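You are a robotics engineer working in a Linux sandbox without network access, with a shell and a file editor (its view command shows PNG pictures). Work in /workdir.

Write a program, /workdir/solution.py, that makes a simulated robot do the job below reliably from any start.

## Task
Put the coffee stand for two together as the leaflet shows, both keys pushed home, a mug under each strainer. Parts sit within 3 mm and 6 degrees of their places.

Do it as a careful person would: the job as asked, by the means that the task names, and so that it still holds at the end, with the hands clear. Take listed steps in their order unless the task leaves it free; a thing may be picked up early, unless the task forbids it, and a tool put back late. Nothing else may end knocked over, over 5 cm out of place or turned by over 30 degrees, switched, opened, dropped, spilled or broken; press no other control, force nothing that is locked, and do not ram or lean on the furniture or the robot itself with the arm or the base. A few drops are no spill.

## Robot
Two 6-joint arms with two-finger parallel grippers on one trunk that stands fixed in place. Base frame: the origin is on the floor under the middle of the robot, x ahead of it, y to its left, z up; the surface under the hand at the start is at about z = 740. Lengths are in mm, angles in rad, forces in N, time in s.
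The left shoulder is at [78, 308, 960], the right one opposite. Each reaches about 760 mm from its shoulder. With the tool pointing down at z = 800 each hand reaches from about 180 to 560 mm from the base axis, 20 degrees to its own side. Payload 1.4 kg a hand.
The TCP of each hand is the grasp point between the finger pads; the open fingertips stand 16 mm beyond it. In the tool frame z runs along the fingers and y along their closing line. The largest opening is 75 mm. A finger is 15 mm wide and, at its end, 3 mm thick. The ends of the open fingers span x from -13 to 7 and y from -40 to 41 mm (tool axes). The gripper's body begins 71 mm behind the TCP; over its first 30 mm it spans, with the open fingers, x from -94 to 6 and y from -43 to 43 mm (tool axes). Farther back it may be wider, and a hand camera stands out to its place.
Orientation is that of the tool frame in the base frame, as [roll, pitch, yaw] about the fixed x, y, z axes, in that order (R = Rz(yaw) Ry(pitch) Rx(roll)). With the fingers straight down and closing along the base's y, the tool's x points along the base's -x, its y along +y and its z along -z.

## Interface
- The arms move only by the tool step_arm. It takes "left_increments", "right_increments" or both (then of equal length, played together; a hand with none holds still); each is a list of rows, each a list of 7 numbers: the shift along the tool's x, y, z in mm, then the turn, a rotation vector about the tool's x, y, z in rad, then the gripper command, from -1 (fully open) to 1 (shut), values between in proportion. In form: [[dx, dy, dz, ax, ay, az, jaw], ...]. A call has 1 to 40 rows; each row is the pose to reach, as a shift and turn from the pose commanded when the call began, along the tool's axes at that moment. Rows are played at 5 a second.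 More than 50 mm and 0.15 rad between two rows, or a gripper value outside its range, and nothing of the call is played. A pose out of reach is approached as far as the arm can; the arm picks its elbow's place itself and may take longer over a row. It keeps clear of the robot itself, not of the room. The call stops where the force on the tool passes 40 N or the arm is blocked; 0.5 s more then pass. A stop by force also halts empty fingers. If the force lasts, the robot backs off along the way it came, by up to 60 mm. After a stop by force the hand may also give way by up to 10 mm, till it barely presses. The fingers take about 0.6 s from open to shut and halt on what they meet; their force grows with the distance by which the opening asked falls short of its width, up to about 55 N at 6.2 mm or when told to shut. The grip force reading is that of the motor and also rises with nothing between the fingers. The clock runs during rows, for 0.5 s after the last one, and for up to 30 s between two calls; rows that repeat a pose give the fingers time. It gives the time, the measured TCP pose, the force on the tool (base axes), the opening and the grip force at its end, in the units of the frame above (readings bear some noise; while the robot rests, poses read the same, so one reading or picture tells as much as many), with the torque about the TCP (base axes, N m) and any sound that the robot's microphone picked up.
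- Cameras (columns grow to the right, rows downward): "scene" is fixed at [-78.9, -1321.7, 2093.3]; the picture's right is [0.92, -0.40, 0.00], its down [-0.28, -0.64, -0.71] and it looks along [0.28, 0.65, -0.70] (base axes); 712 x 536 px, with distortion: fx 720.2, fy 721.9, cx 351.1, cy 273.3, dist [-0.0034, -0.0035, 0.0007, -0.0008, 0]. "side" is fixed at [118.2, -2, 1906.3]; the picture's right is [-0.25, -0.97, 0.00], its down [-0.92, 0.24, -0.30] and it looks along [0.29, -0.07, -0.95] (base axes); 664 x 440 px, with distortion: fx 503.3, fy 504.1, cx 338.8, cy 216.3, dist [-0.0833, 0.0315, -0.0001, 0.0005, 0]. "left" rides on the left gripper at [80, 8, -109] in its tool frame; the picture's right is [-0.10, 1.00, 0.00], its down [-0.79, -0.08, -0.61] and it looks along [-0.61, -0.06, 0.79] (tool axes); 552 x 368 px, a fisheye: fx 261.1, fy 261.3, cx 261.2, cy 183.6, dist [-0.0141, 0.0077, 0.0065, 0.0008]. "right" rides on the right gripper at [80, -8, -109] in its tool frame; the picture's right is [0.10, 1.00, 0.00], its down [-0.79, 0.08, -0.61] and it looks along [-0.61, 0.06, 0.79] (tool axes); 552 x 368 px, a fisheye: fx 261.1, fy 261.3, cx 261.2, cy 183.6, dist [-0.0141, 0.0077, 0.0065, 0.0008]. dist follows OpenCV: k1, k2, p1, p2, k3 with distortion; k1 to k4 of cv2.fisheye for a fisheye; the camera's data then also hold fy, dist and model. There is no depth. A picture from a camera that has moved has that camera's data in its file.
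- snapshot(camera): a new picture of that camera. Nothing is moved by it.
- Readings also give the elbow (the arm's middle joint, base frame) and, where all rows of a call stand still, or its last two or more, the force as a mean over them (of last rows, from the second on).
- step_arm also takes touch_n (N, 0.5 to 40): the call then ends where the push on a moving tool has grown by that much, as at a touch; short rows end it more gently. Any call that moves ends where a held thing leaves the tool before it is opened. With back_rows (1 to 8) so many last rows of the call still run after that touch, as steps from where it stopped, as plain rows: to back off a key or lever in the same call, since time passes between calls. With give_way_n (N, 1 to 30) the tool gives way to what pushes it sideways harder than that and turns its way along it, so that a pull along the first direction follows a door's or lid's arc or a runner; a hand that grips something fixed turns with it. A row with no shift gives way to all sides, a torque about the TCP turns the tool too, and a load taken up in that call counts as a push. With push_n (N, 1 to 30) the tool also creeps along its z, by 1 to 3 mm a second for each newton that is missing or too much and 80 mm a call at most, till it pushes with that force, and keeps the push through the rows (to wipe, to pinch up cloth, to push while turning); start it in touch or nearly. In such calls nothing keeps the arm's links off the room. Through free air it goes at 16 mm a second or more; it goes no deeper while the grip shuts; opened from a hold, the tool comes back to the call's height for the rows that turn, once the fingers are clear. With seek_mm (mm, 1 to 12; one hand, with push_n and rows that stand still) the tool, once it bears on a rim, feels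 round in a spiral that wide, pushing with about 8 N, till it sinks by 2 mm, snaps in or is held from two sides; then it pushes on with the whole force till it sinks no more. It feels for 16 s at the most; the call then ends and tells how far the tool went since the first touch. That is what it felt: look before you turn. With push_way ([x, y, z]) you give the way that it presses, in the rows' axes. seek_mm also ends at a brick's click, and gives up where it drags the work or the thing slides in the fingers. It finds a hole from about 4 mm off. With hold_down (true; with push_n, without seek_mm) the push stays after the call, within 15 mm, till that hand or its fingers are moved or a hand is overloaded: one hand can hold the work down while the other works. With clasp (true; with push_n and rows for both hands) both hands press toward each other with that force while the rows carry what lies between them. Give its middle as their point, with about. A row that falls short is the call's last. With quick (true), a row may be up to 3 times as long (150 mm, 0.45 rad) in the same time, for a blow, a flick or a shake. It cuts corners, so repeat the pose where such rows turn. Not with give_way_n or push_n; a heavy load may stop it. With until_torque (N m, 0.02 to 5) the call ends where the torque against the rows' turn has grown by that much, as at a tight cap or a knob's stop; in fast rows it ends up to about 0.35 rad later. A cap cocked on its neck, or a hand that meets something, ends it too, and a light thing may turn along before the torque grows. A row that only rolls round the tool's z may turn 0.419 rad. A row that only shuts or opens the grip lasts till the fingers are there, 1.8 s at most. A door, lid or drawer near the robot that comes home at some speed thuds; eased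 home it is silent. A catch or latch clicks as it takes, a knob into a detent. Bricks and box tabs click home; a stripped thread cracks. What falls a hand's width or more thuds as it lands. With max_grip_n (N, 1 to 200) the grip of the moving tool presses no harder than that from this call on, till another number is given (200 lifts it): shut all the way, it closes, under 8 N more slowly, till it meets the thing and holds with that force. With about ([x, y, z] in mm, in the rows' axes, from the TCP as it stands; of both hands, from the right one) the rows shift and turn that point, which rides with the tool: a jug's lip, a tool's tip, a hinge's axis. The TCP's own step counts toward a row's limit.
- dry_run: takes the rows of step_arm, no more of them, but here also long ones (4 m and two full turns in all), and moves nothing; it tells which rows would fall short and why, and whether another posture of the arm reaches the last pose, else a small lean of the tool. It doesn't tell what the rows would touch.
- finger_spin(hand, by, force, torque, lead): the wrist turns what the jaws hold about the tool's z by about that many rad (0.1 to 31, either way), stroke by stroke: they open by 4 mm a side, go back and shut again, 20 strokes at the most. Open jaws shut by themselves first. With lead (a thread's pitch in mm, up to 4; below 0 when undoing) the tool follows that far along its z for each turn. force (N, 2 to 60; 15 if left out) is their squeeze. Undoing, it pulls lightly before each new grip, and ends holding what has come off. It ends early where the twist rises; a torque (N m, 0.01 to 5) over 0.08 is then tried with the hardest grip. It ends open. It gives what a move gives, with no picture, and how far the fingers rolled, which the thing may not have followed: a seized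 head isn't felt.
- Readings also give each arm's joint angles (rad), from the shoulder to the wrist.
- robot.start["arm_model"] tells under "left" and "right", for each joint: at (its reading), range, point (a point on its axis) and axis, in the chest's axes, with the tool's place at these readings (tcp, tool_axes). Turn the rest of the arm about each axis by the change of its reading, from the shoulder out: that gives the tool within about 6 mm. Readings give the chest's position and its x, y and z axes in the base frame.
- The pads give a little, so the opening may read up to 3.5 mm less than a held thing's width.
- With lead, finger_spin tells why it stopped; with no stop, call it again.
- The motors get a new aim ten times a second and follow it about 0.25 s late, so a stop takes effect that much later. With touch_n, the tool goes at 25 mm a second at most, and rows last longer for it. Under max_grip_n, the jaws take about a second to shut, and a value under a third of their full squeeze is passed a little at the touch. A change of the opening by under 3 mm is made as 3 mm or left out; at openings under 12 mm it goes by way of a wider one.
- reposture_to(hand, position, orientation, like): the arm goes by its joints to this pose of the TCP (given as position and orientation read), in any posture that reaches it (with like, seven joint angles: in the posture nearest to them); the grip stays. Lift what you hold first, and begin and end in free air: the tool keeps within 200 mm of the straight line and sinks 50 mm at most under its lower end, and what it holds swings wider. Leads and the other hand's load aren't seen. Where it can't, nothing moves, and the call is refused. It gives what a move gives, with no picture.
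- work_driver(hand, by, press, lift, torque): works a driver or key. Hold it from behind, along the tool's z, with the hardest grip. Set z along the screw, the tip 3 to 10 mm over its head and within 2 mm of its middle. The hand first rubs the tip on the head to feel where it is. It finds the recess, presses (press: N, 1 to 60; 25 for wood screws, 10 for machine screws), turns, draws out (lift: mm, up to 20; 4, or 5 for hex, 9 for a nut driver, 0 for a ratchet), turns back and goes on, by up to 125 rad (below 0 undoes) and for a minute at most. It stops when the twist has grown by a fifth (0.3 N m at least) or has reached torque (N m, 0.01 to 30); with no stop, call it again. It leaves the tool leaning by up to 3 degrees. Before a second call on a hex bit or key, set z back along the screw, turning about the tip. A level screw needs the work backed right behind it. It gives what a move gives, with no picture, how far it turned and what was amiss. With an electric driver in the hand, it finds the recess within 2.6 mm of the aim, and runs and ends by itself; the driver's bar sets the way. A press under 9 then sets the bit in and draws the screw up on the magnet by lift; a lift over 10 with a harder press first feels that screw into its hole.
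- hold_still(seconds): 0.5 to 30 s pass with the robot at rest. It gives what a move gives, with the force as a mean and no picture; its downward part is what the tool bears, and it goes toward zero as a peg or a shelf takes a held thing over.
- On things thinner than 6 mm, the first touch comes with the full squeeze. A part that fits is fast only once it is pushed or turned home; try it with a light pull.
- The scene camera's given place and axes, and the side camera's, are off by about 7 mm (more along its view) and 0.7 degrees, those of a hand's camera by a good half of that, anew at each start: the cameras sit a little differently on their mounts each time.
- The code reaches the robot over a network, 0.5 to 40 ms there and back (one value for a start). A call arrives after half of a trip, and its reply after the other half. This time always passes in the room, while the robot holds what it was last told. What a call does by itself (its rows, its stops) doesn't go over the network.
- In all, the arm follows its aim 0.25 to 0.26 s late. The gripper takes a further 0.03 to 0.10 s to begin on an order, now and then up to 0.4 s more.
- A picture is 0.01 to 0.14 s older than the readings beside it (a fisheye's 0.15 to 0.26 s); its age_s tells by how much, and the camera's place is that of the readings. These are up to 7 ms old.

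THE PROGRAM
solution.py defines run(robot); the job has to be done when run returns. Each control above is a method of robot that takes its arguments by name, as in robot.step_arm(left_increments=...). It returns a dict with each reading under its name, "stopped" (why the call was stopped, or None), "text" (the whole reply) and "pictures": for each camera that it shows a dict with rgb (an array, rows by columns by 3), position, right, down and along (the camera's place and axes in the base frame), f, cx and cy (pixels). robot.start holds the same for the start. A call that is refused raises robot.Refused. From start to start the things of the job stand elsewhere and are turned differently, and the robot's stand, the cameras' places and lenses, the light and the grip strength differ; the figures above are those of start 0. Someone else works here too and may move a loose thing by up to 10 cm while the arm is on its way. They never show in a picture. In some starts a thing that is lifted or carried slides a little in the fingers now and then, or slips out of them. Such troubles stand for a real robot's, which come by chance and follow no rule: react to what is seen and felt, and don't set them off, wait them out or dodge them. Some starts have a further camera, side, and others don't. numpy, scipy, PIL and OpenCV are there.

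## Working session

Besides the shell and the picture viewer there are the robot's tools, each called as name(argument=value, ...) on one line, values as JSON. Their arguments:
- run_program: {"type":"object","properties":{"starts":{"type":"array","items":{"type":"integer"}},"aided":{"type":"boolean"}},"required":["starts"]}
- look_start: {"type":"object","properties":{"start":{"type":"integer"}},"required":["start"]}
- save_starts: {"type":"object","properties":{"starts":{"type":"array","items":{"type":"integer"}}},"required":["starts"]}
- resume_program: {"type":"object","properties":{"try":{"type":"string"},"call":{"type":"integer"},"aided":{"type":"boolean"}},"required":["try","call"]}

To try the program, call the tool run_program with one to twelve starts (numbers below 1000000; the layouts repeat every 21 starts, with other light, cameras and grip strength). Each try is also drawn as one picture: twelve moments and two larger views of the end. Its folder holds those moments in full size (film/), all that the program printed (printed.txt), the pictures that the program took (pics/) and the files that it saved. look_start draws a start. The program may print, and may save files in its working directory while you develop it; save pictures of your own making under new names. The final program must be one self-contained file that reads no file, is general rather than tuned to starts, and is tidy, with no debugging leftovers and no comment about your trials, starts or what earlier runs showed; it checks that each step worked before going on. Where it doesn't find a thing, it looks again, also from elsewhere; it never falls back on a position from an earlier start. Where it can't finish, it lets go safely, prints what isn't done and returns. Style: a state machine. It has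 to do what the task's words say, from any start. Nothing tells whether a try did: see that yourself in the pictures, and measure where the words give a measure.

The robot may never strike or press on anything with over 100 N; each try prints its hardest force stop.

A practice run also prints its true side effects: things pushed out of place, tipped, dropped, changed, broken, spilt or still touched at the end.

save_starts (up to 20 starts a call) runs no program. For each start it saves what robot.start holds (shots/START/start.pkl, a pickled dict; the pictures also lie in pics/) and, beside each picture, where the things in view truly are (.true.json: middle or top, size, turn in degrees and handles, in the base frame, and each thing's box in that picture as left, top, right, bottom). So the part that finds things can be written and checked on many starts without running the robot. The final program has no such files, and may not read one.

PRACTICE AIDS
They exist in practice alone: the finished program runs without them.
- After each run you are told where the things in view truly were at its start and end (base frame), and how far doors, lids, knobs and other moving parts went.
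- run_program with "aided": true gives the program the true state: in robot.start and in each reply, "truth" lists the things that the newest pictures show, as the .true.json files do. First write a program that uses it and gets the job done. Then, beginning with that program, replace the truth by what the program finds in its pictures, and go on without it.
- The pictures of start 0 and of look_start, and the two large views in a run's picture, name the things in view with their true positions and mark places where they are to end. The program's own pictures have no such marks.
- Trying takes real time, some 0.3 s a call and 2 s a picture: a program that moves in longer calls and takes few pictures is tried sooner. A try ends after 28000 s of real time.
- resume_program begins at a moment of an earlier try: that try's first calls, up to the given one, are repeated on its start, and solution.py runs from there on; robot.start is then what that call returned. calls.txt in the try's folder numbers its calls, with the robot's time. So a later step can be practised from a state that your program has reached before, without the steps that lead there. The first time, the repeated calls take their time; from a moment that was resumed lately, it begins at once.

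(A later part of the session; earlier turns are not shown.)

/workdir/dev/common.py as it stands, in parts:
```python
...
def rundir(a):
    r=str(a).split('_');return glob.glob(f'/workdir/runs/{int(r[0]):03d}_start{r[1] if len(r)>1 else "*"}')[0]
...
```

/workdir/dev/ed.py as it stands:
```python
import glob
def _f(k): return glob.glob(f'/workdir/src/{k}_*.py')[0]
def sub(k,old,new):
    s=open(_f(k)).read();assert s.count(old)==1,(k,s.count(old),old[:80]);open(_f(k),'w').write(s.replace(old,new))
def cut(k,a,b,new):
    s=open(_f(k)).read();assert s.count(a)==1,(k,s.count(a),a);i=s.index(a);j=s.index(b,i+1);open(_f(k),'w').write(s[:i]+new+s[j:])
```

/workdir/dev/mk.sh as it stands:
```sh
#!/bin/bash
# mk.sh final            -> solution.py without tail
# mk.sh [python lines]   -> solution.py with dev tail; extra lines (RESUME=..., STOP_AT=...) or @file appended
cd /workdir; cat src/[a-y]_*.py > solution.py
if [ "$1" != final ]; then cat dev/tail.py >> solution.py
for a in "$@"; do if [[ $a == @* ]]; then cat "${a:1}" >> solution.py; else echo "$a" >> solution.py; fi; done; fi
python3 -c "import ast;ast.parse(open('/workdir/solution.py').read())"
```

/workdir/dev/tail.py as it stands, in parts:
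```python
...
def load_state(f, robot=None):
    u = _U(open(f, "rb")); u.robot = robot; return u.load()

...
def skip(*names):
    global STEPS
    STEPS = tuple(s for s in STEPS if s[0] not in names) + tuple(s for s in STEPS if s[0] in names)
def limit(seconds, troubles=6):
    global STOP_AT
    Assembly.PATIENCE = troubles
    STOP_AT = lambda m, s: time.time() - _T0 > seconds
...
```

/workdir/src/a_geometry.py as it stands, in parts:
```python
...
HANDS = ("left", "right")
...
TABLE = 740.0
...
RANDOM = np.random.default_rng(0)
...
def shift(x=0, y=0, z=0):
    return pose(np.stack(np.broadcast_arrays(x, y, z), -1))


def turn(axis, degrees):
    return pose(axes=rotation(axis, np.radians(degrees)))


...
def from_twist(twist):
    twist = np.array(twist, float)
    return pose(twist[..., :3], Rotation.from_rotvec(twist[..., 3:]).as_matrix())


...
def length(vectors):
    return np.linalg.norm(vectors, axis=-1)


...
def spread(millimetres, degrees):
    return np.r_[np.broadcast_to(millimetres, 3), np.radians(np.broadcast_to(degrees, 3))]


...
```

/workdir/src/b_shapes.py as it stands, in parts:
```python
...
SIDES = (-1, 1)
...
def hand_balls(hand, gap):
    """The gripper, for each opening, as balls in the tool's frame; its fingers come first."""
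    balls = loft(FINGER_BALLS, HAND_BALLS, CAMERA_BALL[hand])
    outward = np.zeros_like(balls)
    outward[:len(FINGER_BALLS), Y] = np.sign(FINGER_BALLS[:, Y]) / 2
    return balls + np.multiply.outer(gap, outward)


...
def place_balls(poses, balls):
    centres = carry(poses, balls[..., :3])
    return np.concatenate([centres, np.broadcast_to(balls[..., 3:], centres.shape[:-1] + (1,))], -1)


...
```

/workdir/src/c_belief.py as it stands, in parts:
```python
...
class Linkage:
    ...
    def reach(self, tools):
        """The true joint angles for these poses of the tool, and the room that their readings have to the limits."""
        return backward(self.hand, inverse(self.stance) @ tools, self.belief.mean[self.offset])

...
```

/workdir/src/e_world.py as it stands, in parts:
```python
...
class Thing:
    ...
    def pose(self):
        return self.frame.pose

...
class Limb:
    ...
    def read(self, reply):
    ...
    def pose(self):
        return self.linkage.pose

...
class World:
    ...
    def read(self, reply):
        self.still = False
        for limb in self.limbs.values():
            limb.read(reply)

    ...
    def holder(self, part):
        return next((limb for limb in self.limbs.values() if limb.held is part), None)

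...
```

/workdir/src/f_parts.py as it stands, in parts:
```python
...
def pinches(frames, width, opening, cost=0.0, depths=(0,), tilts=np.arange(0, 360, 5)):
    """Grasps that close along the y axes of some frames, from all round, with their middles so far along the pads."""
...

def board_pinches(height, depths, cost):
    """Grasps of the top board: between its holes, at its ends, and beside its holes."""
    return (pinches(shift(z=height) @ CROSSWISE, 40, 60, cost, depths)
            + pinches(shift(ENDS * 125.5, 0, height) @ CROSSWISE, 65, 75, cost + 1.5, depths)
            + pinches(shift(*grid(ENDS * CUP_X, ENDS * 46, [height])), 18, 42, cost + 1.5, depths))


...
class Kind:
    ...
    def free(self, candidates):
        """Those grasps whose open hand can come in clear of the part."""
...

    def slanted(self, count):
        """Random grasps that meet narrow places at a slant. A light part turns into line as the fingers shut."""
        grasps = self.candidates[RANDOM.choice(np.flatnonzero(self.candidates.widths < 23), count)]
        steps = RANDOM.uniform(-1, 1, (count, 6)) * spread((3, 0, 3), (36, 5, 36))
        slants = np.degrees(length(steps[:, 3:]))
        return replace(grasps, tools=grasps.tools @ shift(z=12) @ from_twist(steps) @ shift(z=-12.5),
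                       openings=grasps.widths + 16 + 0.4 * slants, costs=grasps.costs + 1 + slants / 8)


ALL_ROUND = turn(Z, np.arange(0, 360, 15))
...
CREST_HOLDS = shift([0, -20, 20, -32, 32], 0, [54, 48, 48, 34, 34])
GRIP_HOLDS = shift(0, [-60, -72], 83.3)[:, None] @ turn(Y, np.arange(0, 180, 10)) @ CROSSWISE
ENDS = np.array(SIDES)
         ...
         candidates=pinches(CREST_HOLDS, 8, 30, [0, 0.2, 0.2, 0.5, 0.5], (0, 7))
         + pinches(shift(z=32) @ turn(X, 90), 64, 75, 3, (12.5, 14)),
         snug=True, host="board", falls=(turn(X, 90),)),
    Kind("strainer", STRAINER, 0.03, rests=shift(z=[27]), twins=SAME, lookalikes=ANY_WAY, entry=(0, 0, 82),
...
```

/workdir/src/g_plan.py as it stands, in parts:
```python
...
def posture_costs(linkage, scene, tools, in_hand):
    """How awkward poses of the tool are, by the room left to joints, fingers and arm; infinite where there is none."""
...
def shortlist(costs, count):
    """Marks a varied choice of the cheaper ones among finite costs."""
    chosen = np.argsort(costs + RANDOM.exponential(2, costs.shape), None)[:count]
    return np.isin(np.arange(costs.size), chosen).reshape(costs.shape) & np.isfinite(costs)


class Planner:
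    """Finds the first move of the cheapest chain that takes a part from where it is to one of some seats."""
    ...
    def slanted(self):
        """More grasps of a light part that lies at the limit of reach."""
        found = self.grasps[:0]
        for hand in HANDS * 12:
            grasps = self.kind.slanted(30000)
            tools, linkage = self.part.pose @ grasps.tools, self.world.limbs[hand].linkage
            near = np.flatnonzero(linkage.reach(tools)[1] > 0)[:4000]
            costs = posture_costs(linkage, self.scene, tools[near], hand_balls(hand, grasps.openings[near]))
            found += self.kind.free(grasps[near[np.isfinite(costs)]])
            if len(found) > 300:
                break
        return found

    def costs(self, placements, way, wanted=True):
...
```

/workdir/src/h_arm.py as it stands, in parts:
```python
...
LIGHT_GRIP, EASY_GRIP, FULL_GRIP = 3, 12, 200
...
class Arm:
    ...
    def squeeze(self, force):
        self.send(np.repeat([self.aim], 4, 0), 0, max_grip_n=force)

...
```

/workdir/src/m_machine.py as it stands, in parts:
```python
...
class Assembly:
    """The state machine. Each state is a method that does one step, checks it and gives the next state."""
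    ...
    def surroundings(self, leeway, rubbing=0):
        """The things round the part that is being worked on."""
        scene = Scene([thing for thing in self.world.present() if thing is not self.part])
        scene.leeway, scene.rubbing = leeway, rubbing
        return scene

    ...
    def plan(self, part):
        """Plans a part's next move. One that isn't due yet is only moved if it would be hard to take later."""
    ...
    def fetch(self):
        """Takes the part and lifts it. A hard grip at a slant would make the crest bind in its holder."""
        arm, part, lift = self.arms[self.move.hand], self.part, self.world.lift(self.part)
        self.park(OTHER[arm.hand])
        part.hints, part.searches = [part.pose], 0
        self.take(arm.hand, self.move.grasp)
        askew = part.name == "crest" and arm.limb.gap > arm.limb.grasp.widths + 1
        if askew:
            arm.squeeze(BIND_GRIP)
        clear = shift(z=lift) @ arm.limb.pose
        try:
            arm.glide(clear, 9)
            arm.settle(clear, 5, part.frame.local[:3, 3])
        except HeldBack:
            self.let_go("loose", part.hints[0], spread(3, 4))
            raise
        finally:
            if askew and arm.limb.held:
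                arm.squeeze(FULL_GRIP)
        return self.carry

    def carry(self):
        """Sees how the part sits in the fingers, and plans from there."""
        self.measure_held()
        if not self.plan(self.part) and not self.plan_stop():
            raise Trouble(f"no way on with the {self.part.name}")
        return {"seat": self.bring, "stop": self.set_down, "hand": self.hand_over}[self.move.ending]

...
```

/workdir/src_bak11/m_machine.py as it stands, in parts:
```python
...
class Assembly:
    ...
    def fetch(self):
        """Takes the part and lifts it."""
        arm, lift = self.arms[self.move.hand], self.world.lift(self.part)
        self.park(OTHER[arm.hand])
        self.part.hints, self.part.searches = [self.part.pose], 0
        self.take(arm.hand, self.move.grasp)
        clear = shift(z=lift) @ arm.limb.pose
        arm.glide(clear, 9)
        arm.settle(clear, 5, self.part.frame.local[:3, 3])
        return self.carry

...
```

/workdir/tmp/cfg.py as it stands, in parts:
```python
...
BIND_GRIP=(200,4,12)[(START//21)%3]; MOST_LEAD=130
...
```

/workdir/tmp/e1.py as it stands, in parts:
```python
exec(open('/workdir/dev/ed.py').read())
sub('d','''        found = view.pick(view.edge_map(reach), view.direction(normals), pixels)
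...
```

```bash
cd /workdir; sed -n 104,164p src/a_geometry.py; sed -n 183,190p src/b_shapes.py; grep -n "def hold" -A22 src/e_world.py
```

```text
    return poses.reshape(-1, 4, 4)


# ----------------------------------------------------------------------------------------------------- arms

WAIST = {"left": np.array([60.0, 300, 960]), "right": np.array([60.0, -300, 960])}
LOWEST = np.array([-2.5, -1.536, 0.24, -1.536, -1.536, -2.059])
HIGHEST = np.array([2.5, 2.059, 3.054, 1.536, 1.536, 2.059])
SHOULDER, UPPER_ARM, FOREARM, WRIST_LINK = 20.0, 264.0, np.array([245.0, 0, 60]), 74.0
FLANGE = np.array([[0, 0, 1.0], [0, 1, 0], [-1, 0, 0]])
WRIST_TO_TCP = np.array([44, 0, 166.3])


def forward(hand, angles):
    """The tool's pose at these joint angles, and a point on each joint's axis with that axis."""
    waist, shoulder, elbow, pitch, yaw, roll = np.moveaxis(angles, -1, 0)
    plane = rotation(Z, waist)
    at_shoulder = WAIST[hand] + SHOULDER * plane[..., X]
    at_elbow = at_shoulder + UPPER_ARM * (plane @ rotation(Y, shoulder))[..., Z]
    at_pitch = at_elbow + plane @ rotation(Y, shoulder + elbow - np.pi / 2) @ FOREARM
    link = plane @ rotation(Y, shoulder + elbow + pitch - np.pi / 2)
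    at_wrist = at_pitch + WRIST_LINK * link[..., X]
    axes = link @ rotation(Z, yaw) @ rotation(X, roll) @ FLANGE
    points = [np.broadcast_to(WAIST[hand], at_wrist.shape), at_shoulder, at_elbow, at_pitch, at_wrist, at_wrist]
    directions = [plane[..., Z], plane[..., Y], plane[..., Y], plane[..., Y], link[..., Z], axes[..., Z]]
    return pose(at_wrist + axes @ WRIST_TO_TCP, axes), np.stack(points, -2), np.stack(directions, -2)


def backward(hand, tools, offset=0):
    """The joint angles for these tool poses, and the room left to the nearest limit (below 0: out of reach)."""
    wrist = tools[..., :3, 3] - tools[..., :3, :3] @ WRIST_TO_TCP - WAIST[hand]
    waist = np.arctan2(wrist[..., Y], wrist[..., X])
    axes = rotation(Z, -waist) @ tools[..., :3, :3] @ FLANGE.T
    slope = np.arctan2(-axes[..., 2, 0], axes[..., 0, 0])
    yaw, roll = np.arcsin(axes[..., 1, 0].clip(-1, 1)), np.arctan2(-axes[..., 1, 2], axes[..., 1, 1])
    out = length(wrist[..., :2]) - SHOULDER - WRIST_LINK * np.cos(slope)
    up = wrist[..., Z] + WRIST_LINK * np.sin(slope)
    span, forearm = np.hypot(out, up), length(FOREARM)
    bend = np.arccos(((span ** 2 - UPPER_ARM ** 2 - forearm ** 2) / (2 * UPPER_ARM * forearm)).clip(-1, 1))
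    shoulder = np.arctan2(out, up) - np.arctan2(forearm * np.sin(bend), UPPER_ARM + forearm * np.cos(bend))
    elbow = bend + np.arctan2(FOREARM[Z], FOREARM[X])
    angles = np.stack([waist, shoulder, elbow, slope - shoulder - elbow + np.pi / 2, yaw, roll], -1)
    room = np.minimum(angles - offset - LOWEST, HIGHEST - angles + offset)
    room[..., 2] = np.minimum(room[..., 2], (UPPER_ARM + forearm - span) / 60)
    return angles, room.min(-1)


def gravity_torques(points, directions, tool, load):
    """The torque, in N m, that the links and a load (kg, place) put on each joint."""
    masses = [(1.3, (points[1] + points[2]) / 2, 2), (1.0, (points[2] + points[3]) / 2, 3), (0.45, points[3], 3),
              (0.4, points[4], 4), (0.7, carry(tool, [[-40, 0, -110]])[0], 6), (*load, 6)]
    torques = np.zeros(6)
    for mass, place, joints in masses:
        torques[:joints] += (np.cross(place - points, [0, 0, -9.81e-3 * mass]) * directions).sum(1)[:joints]
    return torques


def pointing(place, yaw=0, pitch=0, roll=0):
    """The tool at a place: fingers down, swung up by pitch toward the direction yaw, and rolled about them."""
    return pose(place) @ turn(Z, yaw) @ turn(Y, 180 - np.asarray(pitch)) @ turn(Z, roll)

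    "ebony", [box((-24, -6), (-9, 9), (0, 20)),
              loft(box((-6, 15.5), (-4, 4), (0, 12)), box([24], (-2.2, 2.2), (0, 7.3)))])
CREST = Shape(
    "red", [loft(*[box((-x, x), (-4, 4), [z]) for x, z in ((40, 12), (40, 37.5), (26, 56.3), (1, 64))]),
            loft(oblong(8.8, 3, 0), oblong(10, 4, 1.5), oblong(10, 4, 12))])
DISH = Shape("clay", [loft(circle(33.6, 0), circle(35, 16))], [Bore(circle(31.5, 16), (0, 0, -12), through=False)])
MUG_HANDLE = [ball((x, 0, z), 2.8) for x, z in ((27, 51), (43.2, 49.5), (47, 42.8), (46, 22.2), (27, 13.8))]
MUG = Shape(
129:    def holder(self, part):
130-        return next((limb for limb in self.limbs.values() if limb.held is part), None)
131-
132-    def add_fixtures(self):
133-        """Turns the base's frame to the back, and adds the rests that the board, crest and strainers came on."""
134-        (base,), (leaflet,), (crest,), strainers = map(self.named, ("base", "leaflet", "crest", "strainer"))
135-        if (base.pose[:3, 3] - [60, 0, 0]) @ base.pose[:3, Y] < 0:
136-            base.frame.rename(turn(Z, 180))
137-        if leaflet.status == "missing":
138-            leaflet.put("fixed", base.pose @ shift(y=270), spread((50, 25, 0), (0, 0, 8)))
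139-        base.status = leaflet.status = "fixed"
140-        fill(self.used, loft(*[thing.points for thing in self.present()]), 1)
141-        self.add("battens", BATTENS).put("fixed", pose(), np.zeros(6), base.frame)
142-        first, second = (part.pose[:3, 3] for part in strainers)
143-        rack = pose((first + second) / 2 - [0, 0, 27], rotation(Z, np.arctan2(*(second - first)[1::-1])))
144-        holder = crest.pose @ shift(z=-4)
145-        for name, shape, placed, parts in (("rack", RACK, rack, strainers), ("holder", HOLDER, holder, [crest])):
146-            fixture = self.add(name, shape)
147-            fixture.put("fixed", placed, spread((4, 4, 0.5), (0.2, 0.2, 1.5)))
148-            for part in parts:
149-                part.put("loose", inverse(placed) @ part.pose, spread((1.5, 1.5, 0.5), (1, 1, 3)), fixture.frame)
150-
151-    def likely_spot(self, visited):
--
170:    def hold(self, limb, part, grasp):
171-        """Notes that a hand has shut on a part, which lines that up with the pads."""
172-        if self.holder(part):
173-            self.holder(part).unload()
174-        astray = to_twist(inverse(limb.pose) @ part.pose @ grasp.tools)
175-        local = from_twist(astray * [1, 0, 1, 0, 1, 0]) @ inverse(grasp.tools)
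176-        limb.held, limb.grasp, limb.linkage.load = part, grasp, (part.kind.mass, carry(local, [part.shape.middle])[0])
177-        part.put("held", local, spread(0.5, 0.8 if part.kind.snug else 1.5), limb.linkage)
178-
179-    def loosen(self, part, share=1.0):
180-        """Allows for a part's having slid or turned between the pads, which leave flat faces little room to tilt."""
181-        tilt = 0.6 if part.kind.snug else 2
182-        part.frame.shake(share * spread((3, 0.7, 3), (tilt, 5, tilt)), inverse(part.frame.local)[:3, 3])
183-
184-    def in_plain_sight(self, view, thing):
185-        """Whether most of a thing's outline should show in a view."""
186-        relative = inverse(view.frame.pose) @ thing.pose
187-        outline = thing.shape.edges[facing(thing.shape.edges, relative)[0]]
188-        shown = visible_edges(view, thing.shape, relative, self.blockers(view.frame)(thing), 0.05)
189-        return facing(shown, relative)[0].sum() > 0.5 * len(outline)
190-
191-    @staticmethod
192-    def close(view, shape, placed):
```

```bash
cd /workdir; cat > tmp/e.py <<'EOF'
exec(open('/workdir/dev/ed.py').read())
sub('m','''        """Takes the part and lifts it. A hard grip at a slant would make the crest bind in its holder."""
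''','''        """Takes the part and lifts it."""
''')
sub('m','''        askew = part.name == "crest" and arm.limb.gap > arm.limb.grasp.widths + 1
        if askew:
            arm.squeeze(BIND_GRIP)
''','')
sub('m','''        finally:
            if askew and arm.limb.held:
                arm.squeeze(FULL_GRIP)
''','')
sub('f','''
    def slanted(self, count):
        """Random grasps that meet narrow places at a slant. A light part turns into line as the fingers shut."""
        grasps = self.candidates[RANDOM.choice(np.flatnonzero(self.candidates.widths < 23), count)]
        steps = RANDOM.uniform(-1, 1, (count, 6)) * spread((3, 0, 3), (36, 5, 36))
        slants = np.degrees(length(steps[:, 3:]))
        return replace(grasps, tools=grasps.tools @ shift(z=12) @ from_twist(steps) @ shift(z=-12.5),
                       openings=grasps.widths + 16 + 0.4 * slants, costs=grasps.costs + 1 + slants / 8)
''','')
sub('f','''def board_pinches(''','''def slanting(grasps, count):
    """Random grasps near some others, at a slant to them. A light part turns into line as the fingers shut."""
    grasps = grasps[RANDOM.integers(len(grasps), size=count)]
    steps = RANDOM.uniform(-1, 1, (count, 6)) * spread((3, 0, 3), (36, 5, 36))
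    slants = np.degrees(length(steps[:, 3:]))
    return replace(grasps, tools=grasps.tools @ shift(z=12) @ from_twist(steps) @ shift(z=-12.5),
                   openings=grasps.widths + 16 + 0.4 * slants, costs=grasps.costs + 1 + slants / 3 - steps[:, Z] / 4)


def board_pinches(''')
sub('f','''GRIP_HOLDS =''','''CREST_RIM = shift(np.outer(SIDES, [32, 27, 21]), 0, [35, 42, 50])
GRIP_HOLDS =''')
sub('f','''         + pinches(shift(z=32) @ turn(X, 90), 64, 75, 3, (12.5, 14)),
''','''         + pinches(shift(z=32) @ turn(X, 90), 64, 75, 3, (12.5, 14)) + pinches(CREST_RIM, 8, 30, 3, (15,)),
''')
sub('g','''        found = self.grasps[:0]
        for hand in HANDS * 12:
            grasps = self.kind.slanted(30000)
            tools, linkage = self.part.pose @ grasps.tools, self.world.limbs[hand].linkage
            near = np.flatnonzero(linkage.reach(tools)[1] > 0)[:4000]
            costs = posture_costs(linkage, self.scene, tools[near], hand_balls(hand, grasps.openings[near]))
            found += self.kind.free(grasps[near[np.isfinite(costs)]])
            if len(found) > 300:
                break
        return found
''','''        found, narrow = self.grasps[:0], self.kind.candidates[self.kind.candidates.widths < 23]
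        for hand in HANDS:
            linkage = self.world.limbs[hand].linkage
            nearest = narrow[np.argsort(-linkage.reach(self.part.pose @ narrow.tools)[1])[:len(narrow) // 8]]
            grasps = slanting(nearest, 200000)
            grasps = grasps[linkage.reach(self.part.pose @ grasps.tools)[1] > 0.015]
            grasps = grasps[np.argsort(grasps.costs)[:12000]]
            costs = posture_costs(linkage, self.scene, self.part.pose @ grasps.tools, hand_balls(hand, grasps.openings))
            found += self.kind.free(grasps[np.isfinite(costs)][:400])
        return found
''')
EOF
python3 tmp/e.py; grep -n "^SIDES" src/*.py; cat dev/t_slant.py; cat dev/lib.py | head -30
```

```text
src/b_shapes.py:167:SIDES = (-1, 1)
exec(open('/workdir/dev/lib.py').read())
np.set_printoptions(precision=2,suppress=True,linewidth=200)
m,st=load_state(glob.glob(rundir('26_74')+'/ck/1069_fetch.pkl')[0]);w=m.world;p=m.part
sc=m.surroundings(1);pl=Planner(w,p,sc);G=pl.grasps;ok=np.flatnonzero(np.isfinite(pl.taking[1]));print(len(ok),len(G),len(p.kind.grasps))
sl=np.degrees(np.arccos(np.abs(G.tools[ok,1,1])))
for order,name in ((np.argsort(pl.taking[1,ok]),'cost'),(np.argsort(sl),'slant'),(np.argsort(-np.abs(G.tools[ok,0,3])),'edge')):
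    print(name)
    for j in order[:7]:
        i=ok[j];A,R=w.limbs['right'].linkage.reach(p.pose@G.tools[i]);print('  cost %.1f slant %.0f'%(pl.taking[1,i],sl[j]),'tcp',G.tools[i,:3,3].round(),'z',G.tools[i,:3,2],'y',G.tools[i,:3,1],'J',np.degrees(A).round(),'room %.2f'%R)
print(np.degrees(LOWEST),np.degrees(HIGHEST))
import glob,json,pickle,time,sys,os
for _f in sorted(glob.glob('/workdir/src/[a-y]_*.py'))+['/workdir/dev/tail.py','/workdir/dev/common.py']: exec(compile(open(_f).read(),_f,'exec'))
```

```bash
cd /workdir; export OMP_NUM_THREADS=1; cat > tmp/e.py <<'EOF'
exec(open('/workdir/dev/ed.py').read())
sub('g','''            nearest = narrow[np.argsort(-linkage.reach(self.part.pose @ narrow.tools)[1])[:len(narrow) // 8]]
            grasps = slanting(nearest, 200000)
''','''            room = linkage.reach(self.part.pose @ narrow.tools)[1]
            grasps = slanting(narrow[room > min(0, room.max()) - 0.3], 200000)
''')
EOF
python3 tmp/e.py
cat > dev/t_slant.py <<'EOF'
exec(open('/workdir/dev/lib.py').read())
np.set_printoptions(precision=2,suppress=True,linewidth=200)
for run in ('26_74','27_1019','27_1103'):
  f=sorted(glob.glob(rundir(run)+'/ck/*_fetch.pkl'));f=[x for x in f if load_state(x)[0].part.name=='crest'][0]
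  m,st=load_state(f);w=m.world;p=m.part
  t0=time.time();sc=m.surroundings(1);pl=Planner(w,p,sc);G=pl.grasps;print(run,len(G),len(p.kind.grasps),'%.1fs'%(time.time()-t0))
  for side,hand in enumerate(HANDS):
    ok=np.flatnonzero(np.isfinite(pl.taking[side]));print(hand,len(ok))
    sl=np.degrees(np.arccos(np.abs(G.tools[ok,1,1])))
    for j in np.argsort(pl.taking[side,ok])[:3]:
        i=ok[j];A,R=w.limbs[hand].linkage.reach(p.pose@G.tools[i]);print('  cost %.1f slant %.0f'%(pl.taking[side,i],sl[j]),'tip',carry(G.tools[i],[[-3,0,16]])[0].round(),'z',G.tools[i,:3,2],'y',G.tools[i,:3,1],'J',np.degrees(A).round(),'room %.2f'%R)
  t0=time.time();mv=m.plan(p);print('plan',mv.hand,mv.ending,'%.1f'%mv.cost,carry(mv.grasp.tools,[[-3,0,16]])[0].round(),mv.grasp.tools[:3,1],'%.1fs'%(time.time()-t0))
EOF
python3 dev/t_slant.py
```

```text
26_74 2427 2416 1.5s
left 11
  cost 13.5 slant 7 tip [22. -0. 53.] z [-0.93 -0.12 -0.36] y [ 0.09 -0.99  0.09] J [-26.  90.  21.   1. -12.   9.] room 0.02
  cost 13.8 slant 10 tip [21. -0. 51.] z [-0.92 -0.16 -0.35] y [ 0.12 -0.98  0.14] J [-27.  88.  26.  -2.  -9.  11.] room 0.05
  cost 14.2 slant 12 tip [19. -0. 53.] z [-0.93 -0.15 -0.33] y [ 0.1  -0.98  0.18] J [-27.  89.  25.  -3.  -9.  13.] room 0.04
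right 0
plan left hand 27.5 [22.  0. 55.] [ 0.04 -0.98  0.17] 1.2s
27_1019 2416 2416 1.1s
left 0
right 0
plan left hand 34.3 [27.  0. 45.] [ 0.02 -0.98  0.21] 1.5s
27_1103 2419 2416 1.1s
left 3
  cost 16.7 slant 10 tip [21.  0. 54.] z [-0.94 -0.07 -0.34] y [ 0.01 -0.98  0.18] J [-26.  90.  23.  -3. -14.  16.] room 0.03
  cost 16.9 slant 12 tip [19.  0. 53.] z [-0.93 -0.12 -0.34] y [ 0.05 -0.98  0.19] J [-27.  90.  23.  -3. -11.  16.] room 0.03
  cost 17.0 slant 14 tip [17.  0. 53.] z [-0.93 -0.16 -0.33] y [ 0.08 -0.97  0.23] J [-28.  91.  22.  -3.  -8.  16.] room 0.02
right 0
plan left hand 30.8 [27. -0. 44.] [ 0.07 -0.98  0.2 ] 1.4s
```

```bash
cd /workdir; export OMP_NUM_THREADS=1; cat > dev/t_slant3.py <<'EOF'
exec(open('/workdir/dev/lib.py').read())
np.set_printoptions(precision=2,suppress=True,linewidth=200)
for run in ('26_74','27_1019'):
  f=sorted(glob.glob(rundir(run)+'/ck/*_fetch.pkl'));f=[x for x in f if load_state(x)[0].part.name=='crest'][0]
  m,st=load_state(f);w=m.world;p=m.part;sc=m.surroundings(1)
  narrow=p.kind.candidates[p.kind.candidates.widths<23]
  for hand in HANDS:
    L=w.limbs[hand].linkage;room=L.reach(p.pose@narrow.tools)[1]
    free=posture_costs
    balls=place_balls(p.pose@narrow.tools,hand_balls(hand,30.));low=(balls[...,2]-balls[...,3]).min(1)-TABLE
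    for th,lo in ((0.3,-999),(0.7,-999),(0.7,-25),(1.0,-25)):
        t0=time.time();sel=(room>-th)&(low>lo)
        if not sel.any(): continue
        g=slanting(narrow[sel],200000);n0=sel.sum()
        g=g[L.reach(p.pose@g.tools)[1]>0.015];n1=len(g)
        c=posture_costs(L,sc,p.pose@g.tools,hand_balls(hand,g.openings));g=g[np.isfinite(c)];n2=len(g)
        g=p.kind.free(g) if len(g) else g
        print(run,hand,th,lo,'max room %.2f'%room.max(),n0,n1,n2,len(g),np.sort(g.costs)[:5],'%.1fs'%(time.time()-t0))
EOF
python3 dev/t_slant3.py
```

```text
26_74 left 0.3 -999 max room 0.27 61 71673 1585 1585 [7.44 7.71 7.73 7.79 7.82] 1.9s
26_74 left 0.7 -999 max room 0.27 116 38774 1030 1030 [7.57 7.9  8.16 8.22 8.23] 1.0s
26_74 left 0.7 -25 max room 0.27 33 23028 3562 3562 [6.89 7.04 7.31 7.39 7.53] 1.4s
26_74 left 1.0 -25 max room 0.27 143 5310 868 868 [6.69 7.24 7.98 7.98 8.07] 0.5s
27_1019 left 0.3 -999 max room 0.24 55 64610 907 907 [8.89 8.92 9.16 9.19 9.24] 2.4s
27_1019 left 0.7 -999 max room 0.24 112 32234 534 534 [7.79 8.55 8.8  9.02 9.1 ] 1.3s
27_1019 left 0.7 -25 max room 0.24 33 17878 2000 2000 [7.44 7.62 7.73 7.79 7.93] 1.1s
27_1019 left 1.0 -25 max room 0.24 140 4280 468 468 [8.33 8.44 8.77 8.8  8.81] 0.4s
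```

```bash
cd /workdir; export OMP_NUM_THREADS=1; cat > tmp/e.py <<'EOF'
exec(open('/workdir/dev/ed.py').read())
sub('g','''min(0, room.max()) - 0.3], 200000)''','''min(0, room.max()) - 0.5], 250000)''')
sub('g','''            grasps = grasps[np.argsort(grasps.costs)[:12000]]
''','')
sub('g','''            found += self.kind.free(grasps[np.isfinite(costs)][:400])
''','''            found += self.kind.free(grasps[shortlist(costs + grasps.costs, 400)])
''')
EOF
python3 tmp/e.py; python3 dev/t_slant.py
```

```text
26_74 2898 2416 3.2s
left 406
  cost 12.4 slant 14 tip [21.  0. 55.] z [-0.94 -0.1  -0.33] y [ 0.02 -0.97  0.24] J [-26.  87.  29.  -5. -13.  18.] room 0.07
  cost 12.6 slant 11 tip [21. -0. 54.] z [-0.93 -0.13 -0.35] y [ 0.07 -0.98  0.18] J [-26.  88.  24.  -1. -11.  14.] room 0.04
  cost 12.6 slant 15 tip [21. -0. 54.] z [-0.92 -0.19 -0.35] y [ 0.11 -0.97  0.23] J [-27.  87.  28.  -3.  -6.  16.] room 0.06
right 93
  cost 17.1 slant 29 tip [21. -0. 51.] z [-0.88 -0.32 -0.34] y [ 0.15 -0.88  0.46] J [ 29.  86.  30.   8. -50.  55.] room 0.09
  cost 17.5 slant 38 tip [13. -3. 49.] z [-0.77 -0.52 -0.37] y [ 0.6  -0.79 -0.13] J [ 27.  83.  34.   1. -36.   9.] room 0.14
  cost 17.5 slant 31 tip [28.  0. 41.] z [-0.86 -0.33 -0.39] y [ 0.1  -0.85  0.51] J [ 29.  85.  31.  11. -48.  63.] room 0.10
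plan left hand 27.4 [22. -0. 51.] [ 0.11 -0.99  0.09] 3.4s
27_1019 2959 2416 3.4s
left 412
  cost 13.5 slant 16 tip [27.  0. 47.] z [-0.92 -0.11 -0.37] y [ 0.   -0.96  0.28] J [-26.  88.  27.  -3. -10.  21.] room 0.06
  cost 13.6 slant 17 tip [21.  0. 54.] z [-0.93 -0.17 -0.34] y [ 0.07 -0.95  0.29] J [-27.  88.  28.  -5.  -6.  20.] room 0.06
  cost 13.6 slant 16 tip [23.  0. 51.] z [-0.92 -0.15 -0.35] y [ 0.06 -0.96  0.28] J [-27.  88.  28.  -5.  -7.  20.] room 0.07
right 152
  cost 16.2 slant 38 tip [-11.   1.  52.] z [-0.9  -0.29 -0.31] y [ 0.05 -0.79  0.61] J [ 27.  87.  30.   2. -49.  63.] room 0.08
  cost 16.5 slant 34 tip [-11.   0.  53.] z [-0.9  -0.3  -0.33] y [ 0.07 -0.82  0.56] J [ 27.  89.  25.   7. -49.  60.] room 0.04
  cost 17.6 slant 36 tip [-8.  0. 49.] z [-0.9 -0.3 -0.3] y [ 0.08 -0.81  0.59] J [ 27.  87.  32.  -0. -49.  60.] room 0.11
plan left hand 29.6 [21. -0. 53.] [ 0.08 -0.98  0.2 ] 4.4s
27_1103 2968 2416 3.7s
left 406
  cost 12.9 slant 12 tip [26. -0. 46.] z [-0.91 -0.15 -0.38] y [ 0.08 -0.98  0.2 ] J [-27.  88.  27.  -2.  -8.  15.] room 0.06
  cost 13.0 slant 13 tip [27. -0. 46.] z [-0.9  -0.19 -0.39] y [ 0.12 -0.97  0.2 ] J [-28.  88.  27.  -1.  -5.  14.] room 0.05
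  cost 13.1 slant 16 tip [19.  0. 54.] z [-0.94 -0.12 -0.33] y [ 0.03 -0.96  0.27] J [-27.  89.  26.  -5. -10.  20.] room 0.05
right 170
  cost 17.2 slant 33 tip [13.  0. 45.] z [-0.9  -0.28 -0.34] y [ 0.06 -0.84  0.54] J [ 29.  86.  30.   7. -52.  63.] room 0.09
  cost 17.5 slant 41 tip [13. -3. 44.] z [-0.71 -0.55 -0.44] y [ 0.64 -0.76 -0.08] J [ 26.  80.  38.   2. -29.  11.] room 0.19
  cost 17.6 slant 41 tip [11. -3. 48.] z [-0.74 -0.53 -0.41] y [ 0.63 -0.76 -0.15] J [ 26.  82.  36.   2. -32.   7.] room 0.15
plan left hand 28.4 [20. -0. 54.] [ 0.1  -0.97  0.21] 4.9s
```

```bash
cd /workdir; cat > tmp/cfg.py <<'EOF'
limit(1200,8)
skip('dish','mug','post','board','key','strainer')
Assembly.inspect=lambda m: m.choose
STOP_AT=lambda m,s: time.time()-_T0>900 or s=='bring'
EOF
dev/mk.sh @tmp/cfg.py
```

```text
(no output)
```

run_program(starts=[1208,1229,1250,1271,1292,1313], aided=true)

```text
start 1208: the program ran to its end; ended at 320 s after 209 calls; force stops 0; side effects: none; picture: runs/028_start1208/film.png
truly, at the start (base frame, mm): stand post middle [553.0, -103.0, 749.0], turned 138.0 degrees; wooden key middle [760.0, -332.0, 750.0], turned -50.0 degrees; drip dish middle [343.0, -150.0, 748.0], turned 43.0 degrees; blue enamel mug middle [336.0, -661.0, 771.0], turned 52.0 degrees; strainer cone middle [80.0, -573.0, 812.0], turned -45.0 degrees; stand post middle [652.0, -69.0, 749.0], turned 127.0 degrees; wooden key middle [492.0, 124.0, 750.0], turned -50.0 degrees; drip dish middle [202.0, -174.0, 748.0], turned -32.0 degrees; blue enamel mug middle [202.0, -487.0, 771.0], turned -161.0 degrees; strainer cone middle [148.0, -641.0, 812.0], turned -45.0 degrees; top board middle [512.0, -420.0, 759.0], turned -139.0 degrees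; painted crest middle [750.0, -71.0, 776.0], turned -45.0 degrees; stand base middle [421.0, -279.0, 756.0], turned -135.0 degrees
truly, at the end (base frame, mm): stand post middle [553.0, -103.0, 749.0], turned 138.0 degrees; wooden key middle [760.0, -332.0, 750.0], turned -50.0 degrees; drip dish middle [343.0, -150.0, 748.0], turned 43.0 degrees; blue enamel mug middle [336.0, -661.0, 771.0], turned 52.0 degrees; strainer cone middle [80.0, -573.0, 812.0], turned -45.0 degrees; stand post middle [651.0, -71.0, 749.0], turned 129.0 degrees; wooden key middle [492.0, 124.0, 750.0], turned -50.0 degrees; drip dish middle [202.0, -174.0, 748.0], turned -32.0 degrees; blue enamel mug middle [202.0, -487.0, 771.0], turned -161.0 degrees; strainer cone middle [148.0, -641.0, 812.0], turned -45.0 degrees; top board middle [512.0, -420.0, 759.0], turned -139.0 degrees; painted crest middle [763.0, -83.0, 776.0], turned -45.0 degrees; stand base middle [421.0, -279.0, 756.0], turned -135.0 degrees
Trouble: the crest has left the fingers
Trouble: the fingers don't hold the crest
Trouble: the right hand is held back
Trouble: the right hand is held back
Not done: crest, dish, dish, mug, mug, post, post, board, key, key, strainer, strainer

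start 1229: the program ran to its end; ended at 290 s after 188 calls; force stops 0; side effects: duo crest is still touched; picture: runs/028_start1229/film.png
truly, at the start (base frame, mm): stand post middle [553.0, -103.0, 749.0], turned 138.0 degrees; wooden key middle [760.0, -332.0, 750.0], turned -50.0 degrees; drip dish middle [343.0, -150.0, 748.0], turned 43.0 degrees; blue enamel mug middle [336.0, -661.0, 771.0], turned 52.0 degrees; strainer cone middle [80.0, -573.0, 812.0], turned -45.0 degrees; stand post middle [652.0, -69.0, 749.0], turned 127.0 degrees; wooden key middle [492.0, 124.0, 750.0], turned -50.0 degrees; drip dish middle [202.0, -174.0, 748.0], turned -32.0 degrees; blue enamel mug middle [202.0, -487.0, 771.0], turned -161.0 degrees; strainer cone middle [148.0, -641.0, 812.0], turned -45.0 degrees; top board middle [512.0, -420.0, 759.0], turned -139.0 degrees; painted crest middle [750.0, -71.0, 776.0], turned -45.0 degrees; stand base middle [421.0, -279.0, 756.0], turned -135.0 degrees
truly, at the end (base frame, mm): stand post middle [553.0, -103.0, 749.0], turned 138.0 degrees; wooden key middle [760.0, -332.0, 750.0], turned -50.0 degrees; drip dish middle [343.0, -150.0, 748.0], turned 43.0 degrees; blue enamel mug middle [336.0, -661.0, 771.0], turned 52.0 degrees; strainer cone middle [80.0, -573.0, 812.0], turned -45.0 degrees; stand post middle [652.0, -69.0, 749.0], turned 127.0 degrees; wooden key middle [492.0, 124.0, 750.0], turned -50.0 degrees; drip dish middle [202.0, -174.0, 748.0], turned -32.0 degrees; blue enamel mug middle [202.0, -487.0, 771.0], turned -161.0 degrees; strainer cone middle [148.0, -641.0, 812.0], turned -45.0 degrees; top board middle [512.0, -420.0, 759.0], turned -139.0 degrees; painted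 crest middle [375.0, -6.0, 1073.0], turned -102.0 degrees; stand base middle [421.0, -279.0, 756.0], turned -135.0 degrees
Trouble: the crest has left the fingers
Trouble: the right hand is held back

start 1250: the program ran to its end; ended at 175 s after 116 calls; force stops 0; side effects: duo crest is still touched; picture: runs/028_start1250/film.png
truly, at the start (base frame, mm): stand post middle [553.0, -103.0, 749.0], turned 138.0 degrees; wooden key middle [760.0, -332.0, 750.0], turned -50.0 degrees; drip dish middle [343.0, -150.0, 748.0], turned 43.0 degrees; blue enamel mug middle [336.0, -661.0, 771.0], turned 52.0 degrees; strainer cone middle [80.0, -573.0, 812.0], turned -45.0 degrees; stand post middle [652.0, -69.0, 749.0], turned 127.0 degrees; wooden key middle [492.0, 124.0, 750.0], turned -50.0 degrees; drip dish middle [202.0, -174.0, 748.0], turned -32.0 degrees; blue enamel mug middle [202.0, -487.0, 771.0], turned -161.0 degrees; strainer cone middle [148.0, -641.0, 812.0], turned -45.0 degrees; top board middle [512.0, -420.0, 759.0], turned -139.0 degrees; painted crest middle [750.0, -71.0, 776.0], turned -45.0 degrees; stand base middle [421.0, -279.0, 756.0], turned -135.0 degrees
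truly, at the end (base frame, mm): stand post middle [553.0, -103.0, 749.0], turned 138.0 degrees; wooden key middle [760.0, -332.0, 750.0], turned -50.0 degrees; drip dish middle [343.0, -150.0, 748.0], turned 43.0 degrees; blue enamel mug middle [336.0, -661.0, 771.0], turned 52.0 degrees; strainer cone middle [80.0, -573.0, 812.0], turned -45.0 degrees; stand post middle [652.0, -69.0, 749.0], turned 127.0 degrees; wooden key middle [492.0, 124.0, 750.0], turned -50.0 degrees; drip dish middle [202.0, -174.0, 748.0], turned -32.0 degrees; blue enamel mug middle [202.0, -487.0, 771.0], turned -161.0 degrees; strainer cone middle [148.0, -641.0, 812.0], turned -45.0 degrees; top board middle [512.0, -420.0, 759.0], turned -139.0 degrees; painted crest middle [383.0, -112.0, 998.0], turned -92.0 degrees; stand base middle [421.0, -279.0, 756.0], turned -135.0 degrees

start 1271: the program ran to its end; ended at 319 s after 196 calls; force stops 0; side effects: none; picture: runs/028_start1271/film.png
truly, at the start (base frame, mm): stand post middle [553.0, -103.0, 749.0], turned 138.0 degrees; wooden key middle [760.0, -332.0, 750.0], turned -50.0 degrees; drip dish middle [343.0, -150.0, 748.0], turned 43.0 degrees; blue enamel mug middle [336.0, -661.0, 771.0], turned 52.0 degrees; strainer cone middle [80.0, -573.0, 812.0], turned -45.0 degrees; stand post middle [652.0, -69.0, 749.0], turned 127.0 degrees; wooden key middle [492.0, 124.0, 750.0], turned -50.0 degrees; drip dish middle [202.0, -174.0, 748.0], turned -32.0 degrees; blue enamel mug middle [202.0, -487.0, 771.0], turned -161.0 degrees; strainer cone middle [148.0, -641.0, 812.0], turned -45.0 degrees; top board middle [512.0, -420.0, 759.0], turned -139.0 degrees; painted crest middle [750.0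, -71.0, 776.0], turned -45.0 degrees; stand base middle [421.0, -279.0, 756.0], turned -135.0 degrees
truly, at the end (base frame, mm): stand post middle [553.0, -103.0, 749.0], turned 138.0 degrees; wooden key middle [760.0, -332.0, 750.0], turned -50.0 degrees; drip dish middle [343.0, -150.0, 748.0], turned 43.0 degrees; blue enamel mug middle [336.0, -661.0, 771.0], turned 52.0 degrees; strainer cone middle [80.0, -573.0, 812.0], turned -45.0 degrees; stand post middle [652.0, -69.0, 749.0], turned 127.0 degrees; wooden key middle [492.0, 124.0, 750.0], turned -50.0 degrees; drip dish middle [202.0, -174.0, 748.0], turned -32.0 degrees; blue enamel mug middle [202.0, -487.0, 771.0], turned -161.0 degrees; strainer cone middle [148.0, -641.0, 812.0], turned -45.0 degrees; top board middle [512.0, -420.0, 759.0], turned -139.0 degrees; painted crest middle [754.0, -75.0, 776.0], turned -45.0 degrees; stand base middle [421.0, -279.0, 756.0], turned -135.0 degrees
Trouble: the left hand is held back
Trouble: the crest has left the fingers
Trouble: the crest has left the fingers
Trouble: the crest has left the fingers
Trouble: the crest has left the fingers
Trouble: the crest has left the fingers
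Not done: crest, dish, dish, mug, mug, post, post, board, key, key, strainer, strainer

start 1292: the program ran to its end; ended at 188 s after 114 calls; force stops 0; side effects: duo crest is still touched; picture: runs/028_start1292/film.png
truly, at the start (base frame, mm): stand post middle [553.0, -103.0, 749.0], turned 138.0 degrees; wooden key middle [760.0, -332.0, 750.0], turned -50.0 degrees; drip dish middle [343.0, -150.0, 748.0], turned 43.0 degrees; blue enamel mug middle [336.0, -661.0, 771.0], turned 52.0 degrees; strainer cone middle [80.0, -573.0, 812.0], turned -45.0 degrees; stand post middle [652.0, -69.0, 749.0], turned 127.0 degrees; wooden key middle [492.0, 124.0, 750.0], turned -50.0 degrees; drip dish middle [202.0, -174.0, 748.0], turned -32.0 degrees; blue enamel mug middle [202.0, -487.0, 771.0], turned -161.0 degrees; strainer cone middle [148.0, -641.0, 812.0], turned -45.0 degrees; top board middle [512.0, -420.0, 759.0], turned -139.0 degrees; painted crest middle [750.0, -71.0, 776.0], turned -45.0 degrees; stand base middle [421.0, -279.0, 756.0], turned -135.0 degrees
truly, at the end (base frame, mm): stand post middle [553.0, -103.0, 749.0], turned 138.0 degrees; wooden key middle [760.0, -332.0, 750.0], turned -50.0 degrees; drip dish middle [343.0, -150.0, 748.0], turned 43.0 degrees; blue enamel mug middle [336.0, -661.0, 771.0], turned 52.0 degrees; strainer cone middle [80.0, -573.0, 812.0], turned -45.0 degrees; stand post middle [652.0, -69.0, 749.0], turned 127.0 degrees; wooden key middle [492.0, 124.0, 750.0], turned -50.0 degrees; drip dish middle [202.0, -174.0, 748.0], turned -32.0 degrees; blue enamel mug middle [202.0, -487.0, 771.0], turned -161.0 degrees; strainer cone middle [148.0, -641.0, 812.0], turned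 -45.0 degrees; top board middle [512.0, -420.0, 759.0], turned -139.0 degrees; painted crest middle [379.0, -105.0, 1076.0], turned -98.0 degrees; stand base middle [421.0, -279.0, 756.0], turned -135.0 degrees

start 1313: the program ran to its end; ended at 160 s after 104 calls; force stops 0; side effects: duo crest is still touched; picture: runs/028_start1313/film.png
truly, at the start (base frame, mm): stand post middle [553.0, -103.0, 749.0], turned 138.0 degrees; wooden key middle [760.0, -332.0, 750.0], turned -50.0 degrees; drip dish middle [343.0, -150.0, 748.0], turned 43.0 degrees; blue enamel mug middle [336.0, -661.0, 771.0], turned 52.0 degrees; strainer cone middle [80.0, -573.0, 812.0], turned -45.0 degrees; stand post middle [652.0, -69.0, 749.0], turned 127.0 degrees; wooden key middle [492.0, 124.0, 750.0], turned -50.0 degrees; drip dish middle [202.0, -174.0, 748.0], turned -32.0 degrees; blue enamel mug middle [202.0, -487.0, 771.0], turned -161.0 degrees; strainer cone middle [148.0, -641.0, 812.0], turned -45.0 degrees; top board middle [512.0, -420.0, 759.0], turned -139.0 degrees; painted crest middle [750.0, -71.0, 776.0], turned -45.0 degrees; stand base middle [421.0, -279.0, 756.0], turned -135.0 degrees
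truly, at the end (base frame, mm): stand post middle [553.0, -103.0, 749.0], turned 138.0 degrees; wooden key middle [760.0, -332.0, 750.0], turned -50.0 degrees; drip dish middle [343.0, -150.0, 748.0], turned 43.0 degrees; blue enamel mug middle [336.0, -661.0, 771.0], turned 52.0 degrees; strainer cone middle [80.0, -573.0, 812.0], turned -45.0 degrees; stand post middle [652.0, -69.0, 749.0], turned 127.0 degrees; wooden key middle [492.0, 124.0, 750.0], turned -50.0 degrees; drip dish middle [202.0, -174.0, 748.0], turned -32.0 degrees; blue enamel mug middle [202.0, -487.0, 771.0], turned -161.0 degrees; strainer cone middle [148.0, -641.0, 812.0], turned -45.0 degrees; top board middle [512.0, -420.0, 759.0], turned -139.0 degrees; painted crest middle [301.0, 6.0, 1075.0], turned -81.0 degrees; stand base middle [421.0, -279.0, 756.0], turned -135.0 degrees
```

```bash
cd /workdir; for s in 1208 1271; do echo == $s; grep -E "^(STATE|PLAN|TROUBLE)" runs/028_start$s/log.txt | tail -n +4 | cut -c1-140; done
```

```text
== 1208
STATE #54 t=101 real=146 <lambda> 
STATE #54 t=101 real=146 choose 
PLAN crest 5.6s left w8 tcp[41.6  1.9 48.2] z[-0.91 -0.15 -0.4 ] > hand [ 312.5 -123.6 1053.9] cost 28.1
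STATE #55 t=101 real=153 fetch crest
TROUBLE the crest has left the fingers
STATE #80 t=133 real=193 recover crest
STATE #80 t=133 real=193 choose crest
STATE #83 t=139 real=202 locate crest
STATE #90 t=154 real=224 choose crest
PLAN crest 4.4s left w8 tcp[43.4  1.7 49.1] z[-0.92 -0.13 -0.36] > hand [ 297.9 -116.1  968.7] cost 35.6
STATE #93 t=161 real=237 fetch crest
TROUBLE the fingers don't hold the crest
STATE #119 t=192 real=269 recover crest
STATE #119 t=192 real=269 choose crest
STATE #122 t=198 real=277 locate crest
STATE #126 t=206 real=287 choose crest
PLAN crest 2.5s right w8 tcp[26.2  3.8 51. ] z[-0.9 -0.3 -0.3] > seat [ 444.7 -317.6  950.4] cost 34.8
STATE #129 t=214 real=298 fetch crest
TROUBLE the right hand is held back
STATE #162 t=252 real=348 recover crest
STATE #162 t=252 real=348 choose crest
STATE #165 t=257 real=355 locate crest
STATE #170 t=267 real=369 choose crest
PLAN crest 3.4s right w8 tcp[ 7.8  3.6 55.4] z[-0.9  -0.29 -0.32] > seat [ 444.9 -317.5  950.4] cost 30.2
STATE #173 t=277 real=383 fetch crest
TROUBLE the right hand is held back
STATE #207 t=315 real=432 give_up crest
== 1271
STATE #55 t=111 real=159 <lambda> 
STATE #55 t=111 real=159 choose 
PLAN crest 4.7s left w8 tcp[37.9  1.9 55. ] z[-0.92 -0.15 -0.35] > hand [ 324.7  124.2 1065.4] cost 28.7
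STATE #56 t=111 real=165 fetch crest
TROUBLE the left hand is held back
STATE #90 t=152 real=217 recover crest
STATE #90 t=152 real=217 choose crest
STATE #93 t=158 real=225 locate crest
STATE #97 t=166 real=235 choose crest
PLAN crest 4.4s left w8 tcp[48.5  2.  41.2] z[-0.89 -0.16 -0.43] > hand [398.6  20.7 984.2] cost 27.4
STATE #100 t=172 real=247 fetch crest
TROUBLE the crest has left the fingers
STATE #117 t=195 real=271 recover crest
STATE #117 t=195 real=271 choose crest
STATE #121 t=201 real=281 locate crest
STATE #129 t=217 real=305 choose crest
PLAN crest 4.7s left w8 tcp[48.9  1.7 41.5] z[-0.9  -0.14 -0.42] > hand [322.2  16.  983.3] cost 31.2
STATE #132 t=226 real=319 fetch crest
TROUBLE the crest has left the fingers
STATE #155 t=256 real=354 recover crest
STATE #155 t=256 real=354 choose crest
STATE #159 t=262 real=365 locate crest
STATE #166 t=275 real=384 choose crest
PLAN crest 4.2s left w8 tcp[38.7  1.4 54.5] z[-0.93 -0.12 -0.34] > hand [313.5 -99.3 973. ] cost 32.9
STATE #169 t=284 real=398 fetch crest
TROUBLE the crest has left the fingers
STATE #194 t=315 real=435 give_up crest
```

```bash
cd /workdir; cat dev/lg.sh; for s in 1229 1250 1292 1313; do echo == $s; grep -E "^(PLAN|TROUBLE)" runs/028_start$s/log.txt | cut -c1-140; done
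```

```text
#!/bin/bash
# lg.sh run_start from to [all]
d=$(ls -d /workdir/runs/$(printf %03d ${1%_*})_start${1#*_}); awk -v a=$2 -v b=$3 -v all=$4 '{ if (match($0,/#[0-9]+/)) n=substr($0,RSTART+1,RLENGTH-1)+0; if (n>=a && n<=b && (all || $0 !~ /^  #/)) print }' $d/log.txt | grep -v "^!! None | [a-z]* joints allow a turn about the tool's z of: \[[-0-9., ]*\]$" | sed -E 's/ +/ /g; s/\[ /[/g; s/ \]/]/g; s/ base \[[-0-9., ]*\] [-0-9.]*$//' | cut -c1-${W:-200}
== 1229
PLAN crest 4.9s left w8 tcp[43.7  1.7 49.1] z[-0.91 -0.13 -0.4 ] > hand [390.   -4.5 970. ] cost 28.4
TROUBLE the crest has left the fingers
PLAN crest 4.4s right w8 tcp[ 6.6  3.7 56.3] z[-0.91 -0.29 -0.3 ] > seat [ 455.5 -304.6  950.1] cost 32.9
TROUBLE the right hand is held back
PLAN crest 4.2s left w8 tcp[37.4  1.6 57.7] z[-0.93 -0.13 -0.35] > hand [ 400.8   11.6 1058.6] cost 29.7
PLAN crest 0.3s left w8 tcp[38.2  0.3 61.3] z[-0.88 -0.03 -0.48] > hand [ 406.    -0.3 1061.3] cost 11.7
PLAN crest 0.0s right w8 tcp[-21.1  -0.2  47.4] z[ 0.77 -0.   -0.64] > seat [ 455.7 -304.6  950.3] cost 1.1
== 1250
PLAN crest 5.2s left w8 tcp[37.3  1.7 57. ] z[-0.92 -0.14 -0.36] > hand [ 396.   115.5 1052.9] cost 26.6
PLAN crest 0.3s left w8 tcp[41.2  0.4 56.3] z[-0.92 -0.04 -0.39] > hand [ 395.5 -102.2  973.1] cost 9.7
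PLAN crest 0.0s right w8 tcp[-23.2  -0.   46.1] z[ 0.58  0.   -0.82] > seat [ 444.7 -309.9  950.3] cost 1.2
== 1292
PLAN crest 4.9s left w8 tcp[37.6  1.7 56.1] z[-0.93 -0.13 -0.35] > hand [299.2 123.3 970.9] cost 27.3
PLAN crest 0.3s left w8 tcp[39.2  0.4 60.8] z[-0.92 -0.04 -0.38] > hand [ 396.2 -115.7 1053. ] cost 9.6
PLAN crest 0.0s right w8 tcp[-19.4   0.2  46.6] z[ 0.82 -0.   -0.57] > seat [ 449.2 -315.1  950.3] cost 1.1
== 1313
PLAN crest 6.4s left w8 tcp[38.1  1.6 56.7] z[-0.93 -0.13 -0.36] > hand [ 394.9 -112.3  971.8] cost 26.8
PLAN crest 0.2s left w8 tcp[38.   0.2 60.6] z[-0.91 -0.04 -0.41] > hand [ 324.3    5.6 1059.9] cost 9.6
PLAN crest 0.0s right w8 tcp[-18.9   0.2  46.9] z[ 0.83  0.   -0.56] > seat [ 448.  -317.1  950.3] cost 1.1
```

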